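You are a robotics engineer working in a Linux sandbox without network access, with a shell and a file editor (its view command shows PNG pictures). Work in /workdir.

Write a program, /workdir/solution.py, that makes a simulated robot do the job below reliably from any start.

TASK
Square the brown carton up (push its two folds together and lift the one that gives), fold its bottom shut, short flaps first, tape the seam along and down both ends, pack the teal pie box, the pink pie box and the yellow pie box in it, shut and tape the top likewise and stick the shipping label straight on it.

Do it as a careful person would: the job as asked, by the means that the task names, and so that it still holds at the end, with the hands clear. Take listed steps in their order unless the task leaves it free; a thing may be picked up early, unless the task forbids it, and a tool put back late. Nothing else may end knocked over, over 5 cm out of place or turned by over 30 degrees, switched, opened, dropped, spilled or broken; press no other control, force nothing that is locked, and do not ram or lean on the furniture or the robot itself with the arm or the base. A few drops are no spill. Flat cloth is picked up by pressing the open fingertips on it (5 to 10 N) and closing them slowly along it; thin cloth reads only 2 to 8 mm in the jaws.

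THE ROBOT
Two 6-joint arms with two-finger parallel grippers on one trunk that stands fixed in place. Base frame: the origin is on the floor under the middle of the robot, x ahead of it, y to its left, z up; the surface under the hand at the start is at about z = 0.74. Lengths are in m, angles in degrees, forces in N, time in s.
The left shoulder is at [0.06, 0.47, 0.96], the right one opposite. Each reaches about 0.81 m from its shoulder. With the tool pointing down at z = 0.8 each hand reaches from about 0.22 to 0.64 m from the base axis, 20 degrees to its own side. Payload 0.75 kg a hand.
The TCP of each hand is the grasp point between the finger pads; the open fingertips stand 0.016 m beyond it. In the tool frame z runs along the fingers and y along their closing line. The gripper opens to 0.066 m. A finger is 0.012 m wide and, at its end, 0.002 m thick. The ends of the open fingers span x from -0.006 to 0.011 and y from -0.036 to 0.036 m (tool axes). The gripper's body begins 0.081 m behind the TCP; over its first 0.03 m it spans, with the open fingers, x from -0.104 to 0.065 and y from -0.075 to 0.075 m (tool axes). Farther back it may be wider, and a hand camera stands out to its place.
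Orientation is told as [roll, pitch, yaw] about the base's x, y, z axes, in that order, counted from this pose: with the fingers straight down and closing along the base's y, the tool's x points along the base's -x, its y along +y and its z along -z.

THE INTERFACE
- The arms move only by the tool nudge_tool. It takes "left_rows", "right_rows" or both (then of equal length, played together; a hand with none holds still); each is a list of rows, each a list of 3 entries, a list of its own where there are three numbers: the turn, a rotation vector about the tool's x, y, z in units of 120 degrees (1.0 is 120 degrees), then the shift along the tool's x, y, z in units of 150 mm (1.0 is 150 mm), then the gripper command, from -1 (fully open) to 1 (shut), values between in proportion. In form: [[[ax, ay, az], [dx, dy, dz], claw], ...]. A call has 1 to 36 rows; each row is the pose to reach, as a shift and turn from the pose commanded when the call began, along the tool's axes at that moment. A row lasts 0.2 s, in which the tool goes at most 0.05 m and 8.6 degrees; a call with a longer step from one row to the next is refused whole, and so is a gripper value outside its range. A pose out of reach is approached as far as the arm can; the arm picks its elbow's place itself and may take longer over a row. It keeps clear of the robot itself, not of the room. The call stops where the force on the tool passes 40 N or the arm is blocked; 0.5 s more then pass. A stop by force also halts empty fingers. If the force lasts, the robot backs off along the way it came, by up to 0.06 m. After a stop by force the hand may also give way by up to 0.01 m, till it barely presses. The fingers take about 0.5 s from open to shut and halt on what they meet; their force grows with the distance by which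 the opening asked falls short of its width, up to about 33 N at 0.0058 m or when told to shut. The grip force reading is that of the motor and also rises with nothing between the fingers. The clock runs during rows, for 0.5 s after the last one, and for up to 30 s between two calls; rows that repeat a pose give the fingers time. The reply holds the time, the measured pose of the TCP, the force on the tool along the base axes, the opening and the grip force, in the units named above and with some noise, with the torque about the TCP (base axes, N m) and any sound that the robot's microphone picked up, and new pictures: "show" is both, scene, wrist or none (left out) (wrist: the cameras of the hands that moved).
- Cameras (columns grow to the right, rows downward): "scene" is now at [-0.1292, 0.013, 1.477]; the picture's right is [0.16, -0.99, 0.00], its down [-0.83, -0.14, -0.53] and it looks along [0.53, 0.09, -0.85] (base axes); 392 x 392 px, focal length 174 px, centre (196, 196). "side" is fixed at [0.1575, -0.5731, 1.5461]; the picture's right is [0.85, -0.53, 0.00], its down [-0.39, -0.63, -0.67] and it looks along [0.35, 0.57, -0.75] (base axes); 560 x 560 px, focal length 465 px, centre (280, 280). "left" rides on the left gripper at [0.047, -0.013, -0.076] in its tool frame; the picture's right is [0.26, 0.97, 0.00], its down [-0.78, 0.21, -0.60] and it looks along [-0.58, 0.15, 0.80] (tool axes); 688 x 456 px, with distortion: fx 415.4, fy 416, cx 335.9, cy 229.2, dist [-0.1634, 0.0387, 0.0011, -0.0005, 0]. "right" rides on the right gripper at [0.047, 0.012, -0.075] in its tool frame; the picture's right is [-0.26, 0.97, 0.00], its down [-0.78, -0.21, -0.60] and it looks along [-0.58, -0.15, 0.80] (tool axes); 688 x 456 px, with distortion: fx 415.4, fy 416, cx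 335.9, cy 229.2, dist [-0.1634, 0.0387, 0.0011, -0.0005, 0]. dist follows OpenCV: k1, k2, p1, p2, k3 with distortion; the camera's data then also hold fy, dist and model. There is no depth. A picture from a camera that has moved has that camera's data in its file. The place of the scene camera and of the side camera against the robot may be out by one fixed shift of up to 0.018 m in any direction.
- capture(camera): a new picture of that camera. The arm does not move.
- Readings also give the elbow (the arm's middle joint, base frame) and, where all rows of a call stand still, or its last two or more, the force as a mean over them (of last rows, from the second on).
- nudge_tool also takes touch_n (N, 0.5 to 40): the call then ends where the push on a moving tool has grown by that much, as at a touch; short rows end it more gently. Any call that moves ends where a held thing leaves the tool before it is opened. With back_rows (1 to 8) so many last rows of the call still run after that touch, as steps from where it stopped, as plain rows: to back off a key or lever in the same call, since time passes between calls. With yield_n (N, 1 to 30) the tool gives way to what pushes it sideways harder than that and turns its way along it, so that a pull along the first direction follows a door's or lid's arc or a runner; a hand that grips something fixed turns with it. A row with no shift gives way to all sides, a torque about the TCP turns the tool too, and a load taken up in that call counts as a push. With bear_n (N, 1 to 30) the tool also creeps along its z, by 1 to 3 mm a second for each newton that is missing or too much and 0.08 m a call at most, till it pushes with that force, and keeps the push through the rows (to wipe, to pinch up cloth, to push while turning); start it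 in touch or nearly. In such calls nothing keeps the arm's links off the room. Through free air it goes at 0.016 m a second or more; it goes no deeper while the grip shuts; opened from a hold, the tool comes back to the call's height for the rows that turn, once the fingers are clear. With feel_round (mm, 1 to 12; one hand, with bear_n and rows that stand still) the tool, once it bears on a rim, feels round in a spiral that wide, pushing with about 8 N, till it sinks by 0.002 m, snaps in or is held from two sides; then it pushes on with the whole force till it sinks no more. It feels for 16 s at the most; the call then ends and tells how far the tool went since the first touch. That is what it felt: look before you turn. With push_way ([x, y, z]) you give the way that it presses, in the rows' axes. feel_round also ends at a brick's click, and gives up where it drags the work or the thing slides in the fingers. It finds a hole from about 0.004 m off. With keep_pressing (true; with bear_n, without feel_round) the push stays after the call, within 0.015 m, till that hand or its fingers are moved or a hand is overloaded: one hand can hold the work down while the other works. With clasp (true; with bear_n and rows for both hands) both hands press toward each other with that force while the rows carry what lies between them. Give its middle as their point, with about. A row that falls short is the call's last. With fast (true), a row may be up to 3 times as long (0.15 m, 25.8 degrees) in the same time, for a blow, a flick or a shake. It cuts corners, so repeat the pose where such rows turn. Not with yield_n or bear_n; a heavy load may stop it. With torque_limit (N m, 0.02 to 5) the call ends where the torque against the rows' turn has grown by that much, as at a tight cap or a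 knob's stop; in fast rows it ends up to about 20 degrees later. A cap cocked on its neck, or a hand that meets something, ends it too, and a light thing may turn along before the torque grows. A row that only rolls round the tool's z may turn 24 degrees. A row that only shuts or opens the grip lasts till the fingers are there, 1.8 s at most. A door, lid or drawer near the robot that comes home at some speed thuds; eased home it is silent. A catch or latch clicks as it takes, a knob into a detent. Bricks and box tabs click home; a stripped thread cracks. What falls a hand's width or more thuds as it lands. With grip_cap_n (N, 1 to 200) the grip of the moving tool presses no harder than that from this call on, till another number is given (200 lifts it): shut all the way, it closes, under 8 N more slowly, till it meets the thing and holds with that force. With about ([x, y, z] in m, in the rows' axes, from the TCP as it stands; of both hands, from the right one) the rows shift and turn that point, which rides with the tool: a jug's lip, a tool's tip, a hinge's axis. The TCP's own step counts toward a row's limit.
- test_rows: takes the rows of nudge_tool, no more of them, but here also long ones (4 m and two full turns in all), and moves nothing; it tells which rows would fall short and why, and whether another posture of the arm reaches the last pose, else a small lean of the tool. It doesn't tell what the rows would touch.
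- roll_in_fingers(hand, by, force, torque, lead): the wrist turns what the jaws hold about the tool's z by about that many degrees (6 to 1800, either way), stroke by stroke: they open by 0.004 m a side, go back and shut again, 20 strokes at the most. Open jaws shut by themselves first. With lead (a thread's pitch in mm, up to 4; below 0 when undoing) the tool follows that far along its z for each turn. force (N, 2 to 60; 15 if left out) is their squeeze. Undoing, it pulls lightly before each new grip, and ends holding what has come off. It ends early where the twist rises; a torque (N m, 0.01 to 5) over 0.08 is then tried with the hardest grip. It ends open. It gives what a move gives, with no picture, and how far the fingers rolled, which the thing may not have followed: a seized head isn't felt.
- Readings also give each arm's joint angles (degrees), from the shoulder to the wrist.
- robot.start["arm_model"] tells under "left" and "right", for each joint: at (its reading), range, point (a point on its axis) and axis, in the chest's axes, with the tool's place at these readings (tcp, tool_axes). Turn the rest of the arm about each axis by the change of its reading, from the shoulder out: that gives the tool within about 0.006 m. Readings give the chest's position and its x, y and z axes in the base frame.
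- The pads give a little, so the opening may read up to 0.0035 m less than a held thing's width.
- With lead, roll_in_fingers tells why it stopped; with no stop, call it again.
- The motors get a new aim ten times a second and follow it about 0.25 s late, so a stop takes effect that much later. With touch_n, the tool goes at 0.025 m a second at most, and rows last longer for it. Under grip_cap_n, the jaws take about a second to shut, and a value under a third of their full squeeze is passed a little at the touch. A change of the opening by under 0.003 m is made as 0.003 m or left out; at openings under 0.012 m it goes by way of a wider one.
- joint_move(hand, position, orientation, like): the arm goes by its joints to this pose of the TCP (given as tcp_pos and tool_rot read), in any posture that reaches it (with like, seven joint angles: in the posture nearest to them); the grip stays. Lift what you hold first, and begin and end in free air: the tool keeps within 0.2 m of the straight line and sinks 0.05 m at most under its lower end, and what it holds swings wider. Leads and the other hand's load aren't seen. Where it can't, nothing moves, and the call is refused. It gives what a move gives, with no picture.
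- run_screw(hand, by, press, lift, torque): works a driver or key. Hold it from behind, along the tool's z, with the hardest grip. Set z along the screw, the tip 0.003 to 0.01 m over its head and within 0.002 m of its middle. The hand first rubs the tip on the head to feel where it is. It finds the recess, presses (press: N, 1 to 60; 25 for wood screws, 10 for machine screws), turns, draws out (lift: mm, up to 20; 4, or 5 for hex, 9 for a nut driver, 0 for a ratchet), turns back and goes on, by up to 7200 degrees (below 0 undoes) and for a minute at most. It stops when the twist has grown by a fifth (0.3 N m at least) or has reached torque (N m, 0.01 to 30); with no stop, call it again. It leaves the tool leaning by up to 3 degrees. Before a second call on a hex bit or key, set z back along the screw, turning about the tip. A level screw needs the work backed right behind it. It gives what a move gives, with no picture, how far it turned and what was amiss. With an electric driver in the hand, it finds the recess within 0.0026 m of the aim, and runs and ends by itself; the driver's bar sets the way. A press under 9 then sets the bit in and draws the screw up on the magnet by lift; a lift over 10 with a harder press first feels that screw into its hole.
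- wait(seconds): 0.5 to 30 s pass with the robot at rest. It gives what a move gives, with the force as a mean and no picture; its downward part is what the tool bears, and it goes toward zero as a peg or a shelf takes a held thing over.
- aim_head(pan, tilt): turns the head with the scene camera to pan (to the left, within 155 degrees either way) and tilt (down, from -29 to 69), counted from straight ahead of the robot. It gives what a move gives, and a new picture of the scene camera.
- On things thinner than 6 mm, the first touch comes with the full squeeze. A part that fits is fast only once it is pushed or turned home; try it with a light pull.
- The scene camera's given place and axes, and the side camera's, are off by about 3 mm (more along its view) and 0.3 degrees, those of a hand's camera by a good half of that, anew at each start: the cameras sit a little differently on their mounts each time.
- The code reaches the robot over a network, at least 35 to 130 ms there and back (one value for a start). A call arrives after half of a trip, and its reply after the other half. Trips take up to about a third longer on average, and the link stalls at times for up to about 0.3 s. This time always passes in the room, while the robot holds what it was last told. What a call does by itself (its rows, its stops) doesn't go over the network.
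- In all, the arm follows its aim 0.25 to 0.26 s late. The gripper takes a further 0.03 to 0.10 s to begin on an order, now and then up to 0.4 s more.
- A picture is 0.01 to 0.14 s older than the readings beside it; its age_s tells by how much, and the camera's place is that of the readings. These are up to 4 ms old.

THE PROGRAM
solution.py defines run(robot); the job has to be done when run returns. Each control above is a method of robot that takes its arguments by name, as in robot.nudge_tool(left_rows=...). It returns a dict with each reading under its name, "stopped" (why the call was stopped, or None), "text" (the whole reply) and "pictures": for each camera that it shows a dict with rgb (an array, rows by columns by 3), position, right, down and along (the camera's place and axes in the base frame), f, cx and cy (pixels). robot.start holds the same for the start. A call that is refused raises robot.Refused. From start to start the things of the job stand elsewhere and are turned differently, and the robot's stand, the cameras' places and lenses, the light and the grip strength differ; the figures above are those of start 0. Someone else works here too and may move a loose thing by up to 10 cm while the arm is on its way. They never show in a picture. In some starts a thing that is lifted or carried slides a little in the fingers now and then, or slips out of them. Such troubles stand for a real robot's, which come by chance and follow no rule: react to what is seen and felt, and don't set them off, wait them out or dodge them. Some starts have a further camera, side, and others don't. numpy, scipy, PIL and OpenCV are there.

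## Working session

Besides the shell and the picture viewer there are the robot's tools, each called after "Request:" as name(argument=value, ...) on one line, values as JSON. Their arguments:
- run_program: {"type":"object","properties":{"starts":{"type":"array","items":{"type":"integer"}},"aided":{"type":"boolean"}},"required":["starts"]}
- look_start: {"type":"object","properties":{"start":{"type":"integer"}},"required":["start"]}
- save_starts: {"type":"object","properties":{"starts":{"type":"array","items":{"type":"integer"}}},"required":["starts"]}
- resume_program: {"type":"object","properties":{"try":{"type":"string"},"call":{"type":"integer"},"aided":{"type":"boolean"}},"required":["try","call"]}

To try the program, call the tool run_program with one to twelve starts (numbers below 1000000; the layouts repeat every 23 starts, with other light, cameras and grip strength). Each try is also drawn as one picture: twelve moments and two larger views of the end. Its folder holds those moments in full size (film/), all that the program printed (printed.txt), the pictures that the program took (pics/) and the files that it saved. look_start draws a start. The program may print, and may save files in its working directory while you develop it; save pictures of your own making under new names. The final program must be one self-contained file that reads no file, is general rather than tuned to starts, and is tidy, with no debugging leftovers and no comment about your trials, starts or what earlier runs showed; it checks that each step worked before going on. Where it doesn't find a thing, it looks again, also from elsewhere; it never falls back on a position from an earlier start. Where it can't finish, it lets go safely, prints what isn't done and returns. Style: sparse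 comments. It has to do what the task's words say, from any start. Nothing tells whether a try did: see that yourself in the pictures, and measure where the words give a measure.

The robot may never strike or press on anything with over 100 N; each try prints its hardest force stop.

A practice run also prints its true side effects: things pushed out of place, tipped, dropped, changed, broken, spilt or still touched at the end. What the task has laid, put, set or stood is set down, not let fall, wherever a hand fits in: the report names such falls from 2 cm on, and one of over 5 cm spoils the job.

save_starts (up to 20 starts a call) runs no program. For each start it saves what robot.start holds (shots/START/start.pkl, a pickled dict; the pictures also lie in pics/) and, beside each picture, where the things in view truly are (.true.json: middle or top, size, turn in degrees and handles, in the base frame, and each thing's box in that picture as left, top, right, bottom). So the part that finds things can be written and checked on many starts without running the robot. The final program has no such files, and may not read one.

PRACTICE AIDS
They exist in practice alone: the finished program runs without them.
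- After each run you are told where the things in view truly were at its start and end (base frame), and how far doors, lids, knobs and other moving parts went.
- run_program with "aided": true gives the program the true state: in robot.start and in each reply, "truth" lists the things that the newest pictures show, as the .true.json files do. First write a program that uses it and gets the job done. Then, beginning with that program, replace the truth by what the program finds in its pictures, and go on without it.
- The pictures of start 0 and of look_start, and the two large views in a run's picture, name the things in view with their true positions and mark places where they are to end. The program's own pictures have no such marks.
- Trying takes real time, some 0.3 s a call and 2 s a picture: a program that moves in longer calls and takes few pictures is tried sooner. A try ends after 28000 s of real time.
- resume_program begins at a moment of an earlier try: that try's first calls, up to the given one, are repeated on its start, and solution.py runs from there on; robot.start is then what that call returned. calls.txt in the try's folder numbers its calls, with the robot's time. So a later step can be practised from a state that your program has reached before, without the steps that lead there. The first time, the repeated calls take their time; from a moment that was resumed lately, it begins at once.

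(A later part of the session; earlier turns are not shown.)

```bash
cd /workdir && cat dev/st.py
```

```text
def things(b,cams=('side',)):
    T={}
    for c in cams:
        b.cap(c); T.update({t['name'].replace('brown carton', '').strip(): t for t in b.last.get('truth', [])})
    return T
def straddle(W,A,th,w=None):
    t=np.radians(th); w=w or float(np.interp(th,[30,90],[0.036,0.06]))
    D=(w/2-0.0035/np.cos(t/2))/np.tan(t/2)
    R=A@lean(90-th/2,90,sg=1)
    return dict(p=W(0,0.21+0.15*np.cos(t),0.0035+0.15*np.sin(t))+R[:,2]*(D-0.017),R=R,w=w)
def frame(c,yaw):
    e,n=hd(yaw),hd(yaw+90); o=np.r_[c[:2],0.74]-0.105*e
    return (lambda x,s,h: o+n*x+e*s+Z*h), rz(np.radians(yaw+90))
def tp(b,tag,a='left'):
    h=b.h[a]; log(tag,'tip',((h.p+h.R[:,2]*0.017)*1000).round(1),'F',h.force.round())
def crack(b,c,yaw,top=105):
    W,A=frame(c,yaw); RL=A@lean(48,-3,sg=-1); RR=A@lean(45,90,sg=1); w=0.06; X=-0.065; S=0.125
    b.jmove('left',tip(W(-0.125,S,0.10),RL)['p'],RL); b.jmove('right',tip(W(X,0.375,0.08),RR,-w/2)['p'],RR)
    b.go(left=tip(W(-0.133,S,0.025),RL,w=0), right=tip(W(X,0.375,0.025),RR,-w/2,w=w))
    b.go(left=tip(W(-0.133,S,0.007),RL), right=tip(W(X,0.375,0.002),RR,-w/2),step=0.006,hold=1); tp(b,'a'); b.settle('left',tol=0.001); tp(b,'a')
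    for x in (-0.129,-0.125,-0.121):
        b.go(left=tip(W(x,S,0.007),RL),step=0.002,hold=1); tp(b,'b'); b.settle('left',tries=1)
    b.go(left=tip(W(-0.12,S,0.004),RL,F=A@[1,0,-8]),step=0.002,hold=1); tp(b,'press')
    b.go(right=tip(W(X,0.352,0.002),RR,-w/2),step=0.004)
    def P(a):
        r=np.interp(a,[0,30],[0.142,0.132]); a=np.radians(a)
        return tip(W(X,0.21+r*np.cos(a)+0.0035*np.sin(a),0.0035+r*np.sin(a)-0.0035*np.cos(a)),RR,-w/2,w=w)
    b.play({'right':[row(P(t)) for t in np.r_[np.linspace(1,top,21),np.linspace(top-5,38,10)]]}); tp(b,'held')
    b.go(right=dict(by=A@[0,-0.05,0.0]),left=dict(F=O3,by=A@[-0.005,0,0.008])); b.go(left=dict(by=A@[-0.01,0.03,0.08]))
def square(b,c,yaw,th,shift,top=152):
    W,A=frame(c,yaw); RL=A@lean(25,-90,True,1); t=np.radians(th); s0=0.014/np.tan(t)-0.005
    b.go(right=dict(by=A@[0.065,-shift,0.07]),left=dict(by=[0,0.05,0.08]))
    b.jgo(left=tip(W(0,-0.015,0.09),RL,w=0.06)); b.go(left=tip(W(0,-0.012,0.014),RL,x=-0.004),step=0.02)
    RL=A@lean(50,-90,True,1)
    b.go(left=tip(W(0,s0+shift,0.016),RL,x=-0.004),step=0.012); b.show('shift',['left'],q=True)
    T=things(b); ang(b); c,yaw=T['']['centre'],T['']['yaw']; W,A=frame(c,yaw)
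    s=straddle(W,A,th); b.go(right=dict(s,p=s['p']-s['R'][:,2]*0.05,w=0.06)); b.go(right=s,step=0.01)
    ts=np.linspace(th,92,12); rr=[straddle(W,A,t) for t in ts]
    b.play({'right':[row(d,1.5*d['R'][:,2]) for d in rr],'left':[row(tip(W(0,0.014/np.tan(np.radians(t))-0.004,0.016),RL,x=-0.004,w=0.06)) for t in ts]}); b.show('92'); b.cap('side'); ang(b)
    b.go(right=dict(F=[0,0,-4])); b.go(left=dict(by=A@[0,0.04,0.03])); b.go(left=dict(by=A@[-0.1,0.12,0.12])); ang(b)
    b.play({'right':[row(straddle(W,A,t),Z*-np.interp(t,[92,130],[4,1.5])) for t in np.linspace(92,top,13)]}); b.show('top',['right']); b.cap('side'); ang(b)
    b.play({'right':[row(straddle(W,A,t),Z*-np.interp(t,[92,130],[0,1])) for t in np.linspace(top,88,13)]}); ang(b)
    b.go(right=dict(by=A@[0,-0.04,0.04],F=O3)); b.cap('side'); ang(b)
def pose(b,cams=('side','scene'),dry=None):
    if DRY: return dry
    T=things(b,cams); g=lambda k: np.array(T[k]['centre'])
    # model positions in the carton frame, with shear
    th=np.radians(np.mean([T[k]['now'] for k in('left wall','right wall') if k in T] or [180-T['back wall']['now']])); e=np.array([-np.cos(th),np.sin(th),0])
    M={'':-0.0765*e,'back wall':0.0765*e,'left wall':np.array([0.1067,0,0]),'right wall':np.array([-0.1067,0,0])}
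    A,B=[],[]
    for k,m in M.items():
        if k in T: A.append(m); B.append(g(k))
        for end,sg in (('top',1),('bottom',-1)):
            f=(k.split()[0] if k else 'front')+' %s flap'%end
            if f in T:
                an=np.radians(T[f]['now']); n=unit(m*[0,1,0]) if k in('','back wall') else np.sign(m[0])*np.array([np.sin(th),np.cos(th),0])
                h=0.0505 if k in('','back wall') else 0.0465
                A.append(m+Z*sg*(h+0.038*np.cos(an))-n*0.038*np.sin(an)); B.append(g(f))
    A,B=np.array(A),np.array(B); r,res=Rot.align_vectors(B-B.mean(0),A-A.mean(0)); R=r.as_matrix(); c=B.mean(0)-R@A.mean(0)
    log('   pose',c,'a',R[:,0].round(2),'c',R[:,2].round(2),'th',np.degrees(th).round(),'res',round(res,4),' '.join('%s=%.0f'%(''.join(w[0] for w in k.split()),t['now']) for k,t in sorted(T.items()) if 'flap' in k and abs(t['now'])>2.5))
    return c,R,np.degrees(th)
def clasp_tool(c,R,sg,al,gap=0,F=0,up=1,off=O3):
    N=sg*R[:,0]; al=np.radians(al); z=-(N*np.cos(al)+R[:,1]*np.sin(al)); x=-up*R[:,1]; x=unit(x-z*(x@z))
    T=np.column_stack([x,np.cross(z,x),z]); reach=max(-(T@[u,0,0.017])@N for u in(-0.004,0.006))
    return dict(p=c+R@off+N*(0.1085+gap+reach)+(T[:,2]*0.017-N*(N@T[:,2])*0.017)*-1,R=T,w=0.064,F=-N*F)
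def carry(b,keys,F=3.5,up=1,off=O3):
    P={'left':[],'right':[]}
    for (c0,R0_,a0),(c1,R1,a1) in zip(keys,keys[1:]):
        w=rv(R1@R0_.T); n=int(max(np.linalg.norm(c1-c0)/0.015,np.degrees(np.linalg.norm(w))/4,np.abs(np.subtract(a1,a0)).max()/5))+1
        for k in np.arange(1,n+1)/n:
            for i,(h,sg) in enumerate((('left',1),('right',-1))):
                P[h].append(row(d:=clasp_tool(c0+(c1-c0)*k,ex(w*k)@R0_,sg,a0[i]+(a1[i]-a0[i])*k,0,F,up,off)))
    return b.play(P)
def both(c,R,al,**k): return dict(left=clasp_tool(c,R,1,al[0],**k),right=clasp_tool(c,R,-1,al[1],**k))
def standing(psi,inv): return np.column_stack([hd(psi),hd(psi-90 if inv else psi+90),-Z if inv else Z])
def pinch_tool(hinge,R,beta=0,deep=0.025,sg=1,w=0):
    """R: carton axes; the flap on the +b wall's bottom edge, bent outward by beta."""
    z=ex(R[:,0]*np.radians(beta))@R[:,2]; T=axes(z,sg*np.cross(z,R[:,0]))
    return dict(p=hinge-z*(0.076-deep),R=T,w=w)
def path(keys,f,step=0.02,turn=5):
    out=[]
    for k0,k1 in zip(keys,keys[1:]):
        k0,k1=np.array(k0,float),np.array(k1,float); a,c=f(*k0),f(*k1)
        n=int(max(np.linalg.norm(a['p']-c['p'])/step,np.degrees(np.linalg.norm(rv(a['R'].T@c['R'])))/turn))+1
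        out+=[f(*(k0+(k1-k0)*k)) for k in np.arange(1,n+1)/n]
    return out
def tumble(b,c,R,th,c2,psi,sg,lam=16):
    hinge=c+R@[-0.075*np.cos(np.radians(th)),0.0767,-0.0505]+R[:,0]*0.075*np.cos(np.radians(th)); y0=np.degrees(np.arctan2(R[1,0],R[0,0])); R2=standing(psi,True); h2=c2+R2@[0,0.0767,-0.0505]
    def f(x,y,z,yaw,phi):
        d=pinch_tool(np.array([x,y,z]),ex(hd(yaw)*np.radians(phi))@np.column_stack([hd(yaw),Z,hd(yaw-90)]),sg=sg,deep=0.02)
        z=d['R'][:,2]; d['R']=axes(z+hd(yaw)*np.tan(np.radians(lam)),d['R'][:,1]); return d
    up=lambda t: 0.757+0.156*np.cos(np.radians(t))+0.177*np.sin(np.radians(t))
    K=[(*hinge,y0,0),(*hinge+Z*0.02,y0,0)]+[(*(hinge+(h2-hinge)*(t/90)**2)[:2],up(t),y0+(psi-y0)*t/90,t) for t in range(15,91,15)]
    K2=[K[-1],(*h2[:2],0.927,psi,92),(*h2[:2],0.917,psi,90)]
    P,P2=path(K,f),path(K2,f); d=f(*K[0]); z=d['R'][:,2]
    b.jmove('right',d['p']-z*0.07+Z*0.08,d['R'],then=P+P2); b.go(right=dict(p=d['p']-z*0.06,w=0.04)); b.go(right=dict(p=d['p']),step=0.015); b.go(right=dict(w=0),hold=3); b.show('pinch',['right'],q=True); pose(b,('side',))
    b.R.load=0.8; b.play({'right':[row(d) for d in P]}); b.show('hang',['right'],q=True); pose(b,('side',))
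    b.play({'right':[row(d) for d in P2]}); b.R.load=0; b.show('down',['right'],q=True)
def sflap(o,psi,sg,th,r,L,side=0,gap=0,F=0,flip=1,off=0):
    """Closed tips on the outside of the short flap at the sg end."""
    a=sg*hd(psi); t=np.radians(th); d=-a*np.sin(t)+Z*np.cos(t); n=a*np.cos(t)+Z*np.sin(t)
    R=lean(L,psi+(180 if sg>0 else 0),False,flip); hx=unit(R[:,0]*[1,1,0]); R=ex(np.cross(Z,hx)*np.radians(side))@R
    return tip(o+a*0.105-Z*0.004+d*r+n*(0.0034+0.002+gap)+hx*off,R,w=0,F=-n*F)
def lflap(o,psi,sg,th,r,L,gap=0,F=0,w=0.04,s=0,az=0):
    a=sg*hd(psi-90); t=np.radians(th); d=-a*np.sin(t)+Z*np.cos(t); n=a*np.cos(t)+Z*np.sin(t)
    R=lean(L,psi-90+az+(180 if sg>0 else 0),True,1)
    return tip(o+hd(psi)*s+a*0.075+d*r+n*(0.0034+0.003+gap),R,w=w,F=-n*F)
def top_of(b,dry,inv):
    c,R,th=pose(b,dry=dry); assert abs(R[2,2])>0.99; psi=np.degrees(np.arctan2(R[1,0],R[0,0]))%180
    return c+Z*0.0505,psi,th
def hold_tool(o,psi,sg,s,lam,flip,w=0,deep=0.02,up=0):
    """Pinch on the long flap at the sg side (+1: hd(psi-90)); lam leans the tool toward +a."""
    R=axes(-Z-hd(psi)*np.tan(np.radians(lam)),flip*hd(psi-90))
    return dict(p=o+hd(psi)*s+sg*hd(psi-90)*0.0767+Z*(0.076-deep+up),R=R,w=w)
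def world(o,psi,*ang): globals()['WORLD']=(o,psi,ang) if o is not None else None
def twist(o,psi,sg,th,lam=55,flip=1,w=0,back=0,F=0,s=0.085,r=0.055):
    """Pinch on the left end of the long flap at the sg side (+1: far), folded by th."""
    a=hd(psi); n=sg*hd(psi-90); t=np.radians(th); l=np.radians(lam); d=Z*np.cos(t)-n*np.sin(t); m=n*np.cos(t)+Z*np.sin(t)
    R=axes(-d*np.cos(l)-a*np.sin(l),flip*sg*m)
    return dict(p=o+n*0.075+a*s+d*r+m*0.0017-R[:,2]*back,R=R,w=w,F=-Z*F)
def lay(o,psi,h,ln=46.5,roll=20,s=0.055,off=0.015,F=0):
    R=ex(-hd(psi)*np.radians(roll))@lean(ln,psi,False,1)
    return tip(o+hd(psi)*s+hd(psi-90)*off+Z*h,R,x=0.006,w=0,F=-Z*F)
def press(o,psi,sg,th,r,s,lam=35,w=0,F=0,gap=0,flip=1,side=0):
    """Tips on the outside of the long flap at the sg side; the tool leans toward +a, the jaws open across the seam."""
    a=hd(psi); n=sg*hd(psi-90); t=np.radians(th); d=Z*np.cos(t)-n*np.sin(t); m=n*np.cos(t)+Z*np.sin(t)
    R=ex(a*np.radians(side))@lean(lam,psi+180,True,flip)
    return tip(o+n*0.075+a*s+d*r+m*(0.0034+0.003+gap),R,w=w,F=-Z*F)
def gunR(psi, phi):
    M = hd(psi); f = np.radians(phi)
    u = -Z * np.cos(f) - M * np.sin(f); v = -Z * np.sin(f) + M * np.cos(f)
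    return np.column_stack([u, -v, np.cross(Z, M)])
def gun_grip(o,yaw,L,roll,u=-0.19,back=0,w=0.045):
    G=rz(np.radians(yaw)); R=G@rx(np.radians(roll))@rpy(0,-L,0)@rz(np.pi)
    return dict(p=np.array(o)+G@[u,0.033,-0.002]-R[:,2]*back,R=R,w=w)
def rpress(o,psi,th,off,s,w=0,F=0,lam=25):
    """Tips from above at the height of the edge of a long flap folded by th."""
    return tip(o+hd(psi)*s+hd(psi-90)*off+Z*(0.0034+0.002+(0.075-abs(off)-w/2)/np.tan(np.radians(th))),lean(lam,psi,True,RF),w=w,F=-Z*F)
RF=1
def gun_truth(b,cams=('right',)):
    if DRY: return np.array([0.6415,-0.52,0.773]),0
    t=things(b,cams)['red tape gun']; log('gun',t['centre'],t['yaw'],t['tilt'],t['handles'])
    return np.array(t['centre'])+rz(np.radians(t['yaw']))@[0.1425,-0.05,0],t['yaw']
def sweep(o,psi,th,s=0.05,w=0.034,lam=45,F=0,gap=0,up=0):
    """The near finger's tip on the outside of the near long flap; the far finger ends on the far flap."""
    n=hd(psi+90); t=np.radians(th); d=Z*np.cos(t)-n*np.sin(t); m=n*np.cos(t)+Z*np.sin(t); R=lean(lam,psi+180,True,-1)
    return tip(o+n*(0.075-w/2)+hd(psi)*s+d*(0.075-w/2)+m*(0.0034+gap)+Z*(0.004+up),R,w=w,F=-m*F)
def gun_in_hand(b,cams=('side',)):
    h=b.R
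    if DRY: return rpy(0,-60,0)@rz(np.pi),np.array([-0.19,0.033,-0.002])
    t=things(b,cams)['red tape gun']; c,k=np.array(t['centre']),np.array(t['handles'][0]); w=-h.R[:,1]; u=unit(c-k-w*((c-k)@w)); G=np.column_stack([u,w,np.cross(u,w)]); o=c+G@[0.1425,-0.05,0]
    GR,GP=G.T@h.R,G.T@(h.p-o); log('inhand','roller',o.round(4),'GP',GP.round(4),'pitch',np.degrees(np.arcsin(GR[0,2])).round(1),'wchk',round((c-k)@w,4),t['yaw'],t['tilt'])
    return GR,GP
def gun_seen(b):
    if DRY: return np.array([0.6415,-0.52,0.773]),0
    c=b.cap('right','gun'); log([t['name'] for t in b.last.get('truth',[])]); f=c.rgb.astype(float); m=((f[...,0]>1.9*f[...,1])&(f[...,1]<1.25*f[...,2])&(f[...,0]>45)).astype(np.uint8)
    m=cv2.morphologyEx(m,cv2.MORPH_CLOSE,np.ones((5,5),np.uint8)); C=sorted(cv2.findContours(m,cv2.RETR_EXTERNAL,cv2.CHAIN_APPROX_NONE)[0],key=cv2.contourArea)[::-1][:2]
    hub=cv2.minAreaRect((c.on(C[0][:,0],0.799)[:,:2]*1000).astype(np.float32)); han=cv2.minAreaRect((c.on(C[1][:,0],0.780)[:,:2]*1000).astype(np.float32)); log('hub',np.round(hub[:2],1),'handle',np.round(han[:2],1),round(han[2],1))
    p,k=np.array(hub[0])/1000,np.array(han[0])/1000; yaw=np.degrees(np.arctan2(*(p-k)[::-1]))-12.2; o=np.r_[k,0.773]+rz(np.radians(yaw))@[0.2295,-0.033,0]; log('gun',o,yaw)
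    return o,yaw
GR,GP=rpy(0,-62.1,0)@rz(np.pi),np.array([-0.2087,0.0337,0.0107])
def roller(b,o,psi,tag):
    h=b.R; G=h.R@GR.T; d=h.p-G@GP-o; log(tag,'c%d'%b.n,'s,off,h',(np.array([d@hd(psi),d@hd(psi-90),d[2]])*1000).round(1),'phi',np.degrees(np.arctan2(-G[:,0]@hd(psi),-G[2,0])).round(1),'F',np.round([h.force@hd(psi),h.force@hd(psi-90),h.force[2]]),'L',b.L.force.round())
def rolled(o,psi,s,h,f,Fs=0,Fd=0):
    G=gunR(psi,f); return dict(p=o+hd(psi)*s+Z*h+G@GP,R=G@GR,w=0,F=hd(psi)*Fs-Z*Fd)
def inhand(b,tag):
    if DRY: return GR,GP
    h=b.R; T=things(b)
    if 'red tape gun' not in T: T=things(b,('scene',))
    if 'red tape gun' not in T: log(tag,'no gun'); return GR,GP
    t=T['red tape gun']; c,k=np.array(t['centre']),np.array(t['handles'][0]); w=-h.R[:,1]; u=unit(c-k-w*((c-k)@w)); G=np.column_stack([u,w,np.cross(u,w)]); o=c+G@[0.1425,-0.05,0]
    A,B=G.T@h.R,G.T@(h.p-o); log(tag,'c%d'%b.n,'GP',(B*1000).round(1),'pitch',np.degrees(np.arctan2(A[0,2],-A[2,2])).round(1),'wchk',round((c-k)@w*1000,1),'tilt',t['tilt'],'w',h.width)
    return A,B
def steady(o,psi,s=0.02,off=0.058,lam=55,up=0,F=0,flip=1,w=0.05):
    return tip(o+hd(psi)*s+hd(psi-90)*off+Z*(0.007+up),lean(lam,psi+90,True,flip),w=w,F=-Z*F)
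def track(t):
    """Roller centre (s, h), normal and tangent at arc length t from the middle of the seam."""
    sg=1 if t>=0 else -1; e=abs(t)-0.1084; a=np.clip(e/0.012,0,np.pi/2); n=np.array([sg*np.sin(a),np.cos(a)])
    return np.array([sg*min(abs(t),0.1084),0.0034-max(0,e-0.006*np.pi)])+0.012*n,n,np.array([n[1],-n[0]])
TS=np.arange(-0.22,0.22,0.001); TP=np.array([track(t)[0] for t in TS])
def where(b,o,psi):
    h=b.R; d=h.p-h.R@GR.T@GP-o; v=np.array([d@hd(psi),d[2]]); t=TS[np.argmin(np.linalg.norm(TP-v,axis=1))]
    return t,(v-track(t)[0])@track(t)[1],d@hd(psi-90)
def roll(b,o,psi,t0,t1,phi,Fn,Ft=4,step=0.025,each=None):
    h=b.R; h.at=GR.T@-GP; V=lambda v: hd(psi)*v[0]+Z*v[1]; Fl=0; t=t0
    def K(t,Ft,Fl):
        c,n,g=track(t); d=rolled(o,psi,*c,phi(t)); d['F']=-V(n)*Fn(t)+V(g)*Ft+hd(psi-90)*Fl; return row(d)
    for _ in range(30):
        tn=min(t+(step if abs(abs(t+0.005)-0.115)>0.03 else step/2),t1)
        b.play({'right':[K(x,Ft,Fl) for x in np.linspace(t,tn,5)[1:]]}); t=tn
        m,gap,off=where(b,o,psi); e=h.excess(); c,n,g=track(t)
        log('roll c%d t %.0f m %.0f gap %.1f off %.1f Ft %.1f Fl %.1f ex n,t,l'%(b.n,t*1e3,m*1e3,gap*1e3,off*1e3,Ft,Fl),np.round([-e@V(n),e@V(g),e@hd(psi-90)],1),heard(b),h.width)
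        Ft=np.clip(Ft+0.7*e@V(g),0,12); Fl=np.clip(Fl+0.5*e@hd(psi-90),-3,3)
        assert -0.022<gap<0.012 or DRY
        if t>=t1 and (m>t1-0.006 or DRY): break
    return Ft
def heard(b): return ''.join(l[7:] for l in b.last['text'].split('\n') if l.startswith('heard'))
def wall_tool(c,psi,sg,phi,al,flip,w,gap=0,F=0):
< truncated lines 199-205 >
...tool(c,psi,-1,phi,al,-1,0.06,gap,F))
def path2(keys,f,step=0.02,turn=5):
    out={'left':[],'right':[]}
    for k0,k1 in zip(keys,keys[1:]):
        k0,k1=np.array(k0,float),np.array(k1,float); a,c=f(*k0),f(*k1)
        n=int(max(max(np.linalg.norm(a[h]['p']-c[h]['p'])/step,np.degrees(np.linalg.norm(rv(a[h]['R'].T@c[h]['R'])))/turn) for h in a))+1
        for k in np.arange(1,n+1)/n:
            for h,d in f(*(k0+(k1-k0)*k)).items(): out[h].append(d)
    return {h:v for h,v in out.items() if v}
def trace(h,P):
    best=None
    for n4 in (-1.5,0,1.5):
        for n5 in (-1,1):
            for n6 in (-2,0,2):
                q=np.array([0,0,0,n4,n5,n6]); Q=[]; M=9
                for d in P: q,m=h.arm.ik(d['p'],d['R'],q); Q.append(q); M=min(M,m,abs(q[4]))
                if best is None or M>best[0]: best=(M,np.degrees(Q))
    return best
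def vee(x,y,z,az,phi,al,gap=0,F=0,fl=1,fr=1):
    """Both open grippers round opposite upright edges; az is the line from the right hand to the left one."""
    c=np.array([x,y,z]); A=ex(hd(az)*np.radians(phi)); al=np.radians(al); out={}
    for h,sg,f in (('left',1,fl),('right',-1,fr)):
        N=sg*hd(az); R=axes(-N*np.cos(al)-A@Z*np.sin(al),f*A@hd(az+90)); x_=(-0.004 if R[:,0]@N>0 else 0.006)*min(1,abs(al)/0.15)
        out[h]=tip(c+N*(0.105+gap),R,x=x_,w=0.066,F=-N*F)
    return out
def pie_tool(c,az,lam=7,tilt=0,deep=0.015,w=0.066,up=0,along=0):
    """c: pie centre; az: its long axis, toward the camera; tilt turns it about that axis."""
    A=ex(hd(az)*np.radians(tilt)); R=A@lean(lam,az+180,True,1)
    if R[:,0]@hd(az)<0: R=R@rz(np.pi)
    return tip(np.array(c)+A@(Z*(0.018-deep)+hd(az)*along)+Z*up,R,w=w)
def pies(b,cams=('scene',)):
    if DRY: return [(np.array([0.43,y,0.762]),0) for y in (0.125,0.205,0.285)]
    out=[]
    for c in cams:
        b.cap(c); out=[(np.array(t['centre']),t['yaw'],t['tilt']) for t in b.last['truth'] if t['name']=='pie box']; log('   pies',[(p.round(3).tolist(),y,t) for p,y,t in out])
    return [o[:2] for o in out]
def aimcam(b,name,at,dirn,dist,up):
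    p,R=cam_pose(name,at,dirn,dist,up); return dict(p=p,R=R)
```

```bash
cd /workdir && cat b.sh lg.sh dev/hooks.py dev/dry2.py dev/dryhooks.py dev/m1.py dev/lib.py
```

```text
#!/bin/sh
# b.sh MAIN [dry starts...] : dev build
cd /workdir; m=$1; shift; cat src/*.py dev/hooks.py $m > solution.py; python3 -m py_compile solution.py && [ -n "$1" ] && python3 dev/dry2.py "$@" 2>&1 | tail -60; true
#!/bin/sh
# lg.sh [RUN] : compact log (latest run by default)
d=$(ls -d /workdir/runs/${1:-}* | tail -1); echo $d
sed 's/  */ /g; s/\[ /[/g; s/\. / /g; s/\.]/]/g' $d/log.txt | awk '!/^UNREACH/ || n++<2' | cut -c1-${2:-200}

# ======================= DEV HOOKS =======================
import pickle, time, glob, os, traceback
np.set_printoptions(precision=4, suppress=True, linewidth=200)
DRY = globals().get('DRY', False)
_LOG = open('log.txt', 'w')
NC = [0]; LAST = [None]; TRUTH = {}; T0 = time.time(); TAG = ['start']
def log(*a): print('c%d' % NC[0], *a, file=_LOG, flush=True)
class Spy:
    def __init__(s, r): s.r = r; s.start = r.start; s.Refused = r.Refused
    def __getattr__(s, k):
        def f(**a):
            try: rep = getattr(s.r, k)(**a)
            except s.r.Refused as e: NC[0] += 1; log('REFUSED', k, e); raise
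            NC[0] += 1; LAST[0] = rep
            if rep.get('stopped'): log('STOP', rep['stopped'])
            extra = [l for l in rep['text'].split('\n') if l and not l.startswith(('left', 'right', 'chest', 'head', 't:', 'pictures', 'stop'))]
            if extra and k != 'capture': log('TEXT', [e[:150] for e in extra])
            if k == 'capture':
                T = {}
                for t in rep.get('truth', []): T.setdefault(t['name'].replace('brown carton', 'C').strip(), []).append(t)
                TRUTH.update(T); s.seen = T
            return rep
        return f
_snap = Bot.snap
def snap(self, name):
    v = _snap(self, name)
    if not DRY:
        os.makedirs('v', exist_ok=True); d = dict(v.__dict__); d['rgb'] = cv2.imencode('.png', v.rgb)[1]; d.pop('hidden')
        pickle.dump(dict(view=d, truth=self.robot.seen, white=self.white, carton=self.carton and self.carton.values), open('v/%04d_%s_%s.pkl' % (NC[0], TAG[0], name), 'wb'))
    return v
Bot.snap = snap
def pack_state(o):
    if isinstance(o, (Hand, Arm, Lying, Standing)) or type(o).__name__ in ('Grip',): return ('@', type(o).__name__, pack_state(o.__dict__))
    if isinstance(o, dict): return {k: pack_state(v) for k, v in o.items()}
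    return o
def unpack_state(o):
    if isinstance(o, tuple) and len(o) == 3 and isinstance(o[0], str) and o[0] == '@':
        c = globals()[o[1]]; x = c.__new__(c); x.__dict__.update(unpack_state(o[2])); return x
    if isinstance(o, dict): return {k: unpack_state(v) for k, v in o.items()}
    return o
def keep(bot, name):
    log('KEEP', name, 'real %.0f' % (time.time() - T0))
    pickle.dump((NC[0], pack_state({k: v for k, v in bot.__dict__.items() if k not in ('robot', 'left', 'right')})), open(name + '.state', 'wb'))
def restore(robot, run, name):
    n, d = pickle.load(open(glob.glob('/workdir/runs/%s*/%s.state' % (run, name))[0], 'rb')); NC[0] = n
    bot = Bot.__new__(Bot); bot.__dict__.update(unpack_state(d)); bot.left, bot.right = bot.hands['left'], bot.hands['right']; bot.robot = robot
    return bot
_fit = fit
def fit(shape, guess, spread, views, *a, **k):
    t = time.time(); f = _fit(shape, guess, spread, views, *a, **k)
    log('  fit', ''.join(v.name[0] for v in views), f.values[:8].round(4), 'sd', f.doubt[:8].round(4) if len(guess) < 9 else '', 'match %.2f n %d %.1fs' % (f.match, f.count, time.time() - t)); return f
# dry run of solution.py with an ideal robot and perception that returns what is expected
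import pickle,sys,os,numpy as np,traceback,time
sys.path.insert(0,'/workdir/dev'); from truths import truths
src=open('/workdir/solution.py').read(); os.makedirs('/tmp/dry',exist_ok=True); os.chdir('/tmp/dry')
LAY=pickle.load(open('/workdir/dev/layouts.pkl','rb'))
def one(s):
    st=pickle.load(open('/workdir/shots/%d/start.pkl'%s,'rb')); G={'DRY':True}; exec(compile(src,'solution.py','exec'),G); T=truths(s); B=[]; out=[]
    G.update(LAY=LAY[s],TT=T,OUT=out); exec(open('/workdir/dev/dryhooks.py').read(),G)
    class Fake:
        class Refused(Exception): pass
        def __init__(f): f.start=st; f.d=dict(st,text='',stopped=None)
        def move(f,**k):
            d=f.d=dict(f.d)
            for h,b in G['BOT'][0].hands.items():
                q=b.q-b.offset; p,R=b.arm.pose(q); d[h+'_tcp_pos']=p.tolist(); d[h+'_tool_rot']=G['to_rpy'](R).tolist(); d[h+'_joint angles']=np.degrees(np.insert(q,2,0)).tolist(); d[h+'_width']=G['dry_width'](b)
            d['text']=G['dry_text'](); return d
        nudge_tool=joint_move=wait=move
        def capture(f,camera): return st
        def aim_head(f,pan,tilt): return f.d
    t=time.time(); G['run'](Fake()); L=open('log.txt').read().split('\n')
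    print(s,'c%d'%G['NC'][0],' | '.join(G['dry_report']()+[l[:200] for l in L if 'TROUBLE' in l or 'NOTE' in l]))
    if any('Traceback' in l for l in L): print('\n'.join(L[-9:])); sys.exit()
for s in sys.argv[1:] or range(23): one(int(s))
import traceback
BOT=[None]; WORST={}
_init=Bot.__init__
def __init__(s,r): _init(s,r); BOT[0]=s
Bot.__init__=__init__
View.balance=lambda s,w:None
def table_white(v): return 1
def table_edge(v): return LAY['edge']
def fit(shape,guess,spread,*a,**k): return Fit(np.array(guess,float),np.array(spread)*0.1,1.0,200)
def find_flat(bot,view): t=TT['brown carton'][0]; return np.r_[t['centre'][:2],t['yaw']]
def dry_width(h): return h.w
def dry_text(): return ''
def _where():
    fs=[f for f in traceback.extract_stack() if f.filename=='solution.py']; tr=any(f.name=='travel' for f in fs)
    fs=[f for f in fs if f.name not in('go','follow','swing','jump','settle','grip','attempt','wrapped','travel','view_from')]
    if fs[-1].name=='run' and len(fs)>1: fs.pop()
    return ('T/' if tr else '')+'%s:%d'%(fs[-1].name,fs[-1].lineno)
def _check(bot,paths):
    w=_where(); n=max(map(len,paths.values()))
    def bad(k,v,lim):
        if v<lim: WORST.setdefault(w,{})[k]=min(WORST.get(w,{}).get(k,9),v)
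    for i in sorted({*range(0,n,2),n-1}):
        B={}
        for name,h in bot.hands.items():
            q,wd,_=paths[name][min(i,len(paths[name])-1)] if name in paths else (h.q,None,0); old=h.w; h.w=old if wd is None else wd; ld=h.load; h.load=ld[:0]; B[name]=h.balls(q); h.w=old; h.load=ld
            if name not in paths: continue
            bad(name[0]+'lim',h.arm.room(q).min(),0.08); bad(name[0]+'straight',q[2]-0.196,0.14); bad(name[0]+'sing',abs(q[4]),0.1)
            for k,t in bot.things.items(): bad(name[0]+':'+k,clearance(B[name],t),-0.006 if k=='table' else 0.004)
            if bot.carton and w.startswith('T/'): bad(name[0]+':carton',clearance(B[name],bot.carton.parts()),0.01)
        (a,r),(b,s)=B.values(); bad('arms',(np.linalg.norm(a[::2,None]-b[::2],axis=-1)-r[::2,None]-s[::2]).min(),0.02)
_run=Mover.run; _jump=Mover.jump
def _r(s,paths,**o): _check(s,paths); _run(s,paths,**o)
def _j(s,h,q):
    ok=WORST.copy(); _check(s,{h.name:[(v,None,0) for v in np.linspace(h.q,q,16)]}); WORST.get(_where(),{}).pop(h.name[0]+'sing',0); _jump(s,h,q)
Mover.run=_r; Mover.jump=_j
def dry_report(): return [k+' '+' '.join('%s %.0f'%(a,b*1e3) for a,b in v.items()) for k,v in WORST.items() if v]
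def run(robot):
    bot = Bot(Spy(robot)); TAG[0] = 'cal'
    try:
        try: calibrate(bot)
        except Trouble as e: log('TROUBLE', e)
        t = TRUTH.get('C'); log('truth', t and (t[0]['centre'], t[0]['yaw']), 'edge', bot.edge, 'head', bot.head)
        for h in bot.hands.values(): log(h.name, np.degrees(h.offset).round(2), (h.mount * 1e3).round(1))
        keep(bot, 'cal'); TAG[0] = 'things'
        bot.view('left'); bot.view('right')
        bot.view_from('left', np.array([0.44, 0.2, 0.76]), 0.36)
        bot.view_from('left', np.array([0.62, 0.14, 0.8]), 0.3)
        bot.travel('left', AWAY['left'])
        bot.view_from('right', np.array([0.5, -0.52, 0.76]), 0.36)
    except Exception: log(traceback.format_exc())
import sys,glob,pickle,os,time
sys.path.insert(0,'/workdir/dev'); from truths import truths
for _f in sorted(glob.glob('/workdir/src/*.py')): exec(compile(open(_f).read(),_f,'exec'))
np.set_printoptions(precision=4,suppress=True,linewidth=200)
def shot(s):
    st=pickle.load(open('/workdir/shots/%d/start.pkl'%s,'rb')); hs=[Hand(h,st) for h in HANDS]; v=View('scene',st['pictures']['scene'])
    sp=[h.spheres() for h in hs]; v.balance(table_white([v]),np.concatenate([a for a,_ in sp]),np.concatenate([r for _,r in sp])); return st,v
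def draw(v,parts=None,tint=BROWN,k=1,span=None,crop=None,gain=1.2):
    im=np.clip(v.rgb[...,::-1]*gain,0,255).astype(np.uint8); im[v.hidden>0.5,0]=120
    im=cv2.resize(im,None,fx=k,fy=k,interpolation=cv2.INTER_CUBIC); P=lambda p:tuple(int(round(((c+0.5)*k-0.5)*16)) for c in p)
    if parts is not None and v.depth(np.concatenate(parts)).min()>0.02:
        sp,n=v.outline(parts)
        if len(sp):
            px=v.pixel(spot_points(np.concatenate(parts),sp)); m,g,o=v.edges(px,n,span or v.blur*1.5,tint)
            for a,b,c,d in zip(px,m,g,o):
                cv2.circle(im,P(a),20,(0,255,0) if c else (0,0,255) if d else (255,255,0),-1,cv2.LINE_AA,4)
                if c: cv2.line(im,P(a),P(b),(255,0,255),1,cv2.LINE_AA,4)
    if crop is not None:
        c=v.pixel(crop[0]); x,y=int(c[0]*k),int(c[1]*k); w,h=crop[1]; im=cv2.copyMakeBorder(im,h,h,w,w,0)[y+h//2:y+h//2+h,x+w//2:x+w//2+w]
    return im
def sheet(I,cols,f='/tmp/m.png',names=None):
    h=max(i.shape[0] for i in I); w=max(i.shape[1] for i in I); I=[cv2.copyMakeBorder(i,0,h-i.shape[0],0,w-i.shape[1],0) for i in I]
    for i,n in zip(I,names or []): cv2.putText(i,str(n),(3,14),0,.5,(0,255,255))
    I+=[I[0]*0]*(-len(I)%cols); cv2.imwrite(f,np.vstack([np.hstack(I[k:k+cols]) for k in range(0,len(I),cols)]))

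def load(run,pat=''):
    V=[]
    for f in sorted(glob.glob('/workdir/runs/%s/v/*%s*.pkl'%(run,pat))):
        d=pickle.load(open(f,'rb')); v=View.__new__(View); v.__dict__.update(d['view']); v.rgb=cv2.imdecode(v.rgb,1); v.hidden=np.zeros(v.rgb.shape[:2],np.float32); v.truth=d['truth']; v.file=os.path.basename(f); v.carton=d['carton']; v.white=d['white']
        if not hasattr(v,'arms'):
            b=state(run,'cal'); v.arms=[]
            if v.name in HANDS: h=b.hands[v.name]; h.reading=v.reading; b.place(v); v.arms=h.bodies()
        if v.name in v.white: v.balance(v.white[v.name])
        V.append(v)
    return V
def unpack_state(o):
    if isinstance(o, tuple) and len(o) == 3 and isinstance(o[0], str) and o[0] == '@':
        c = globals()[o[1]]; x = c.__new__(c); x.__dict__.update(unpack_state(o[2])); return x
    if isinstance(o, dict): return {k: unpack_state(v) for k, v in o.items()}
    return o
def state(run,name):
    n,d=pickle.load(open('/workdir/runs/%s/%s.state'%(run,name),'rb')); bot=Bot.__new__(Bot); bot.__dict__.update(unpack_state(d)); bot.left,bot.right=bot.hands['left'],bot.hands['right']; return bot
def resid(v,parts,tint=BROWN,span=3):
    sp,n=v.outline(parts); px=v.pixel(spot_points(np.concatenate(parts),sp)); m,g,o=v.edges(px,n,span,tint); r=((m-px)*n).sum(1); return r[g],g.sum(),(g|o).sum()
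```

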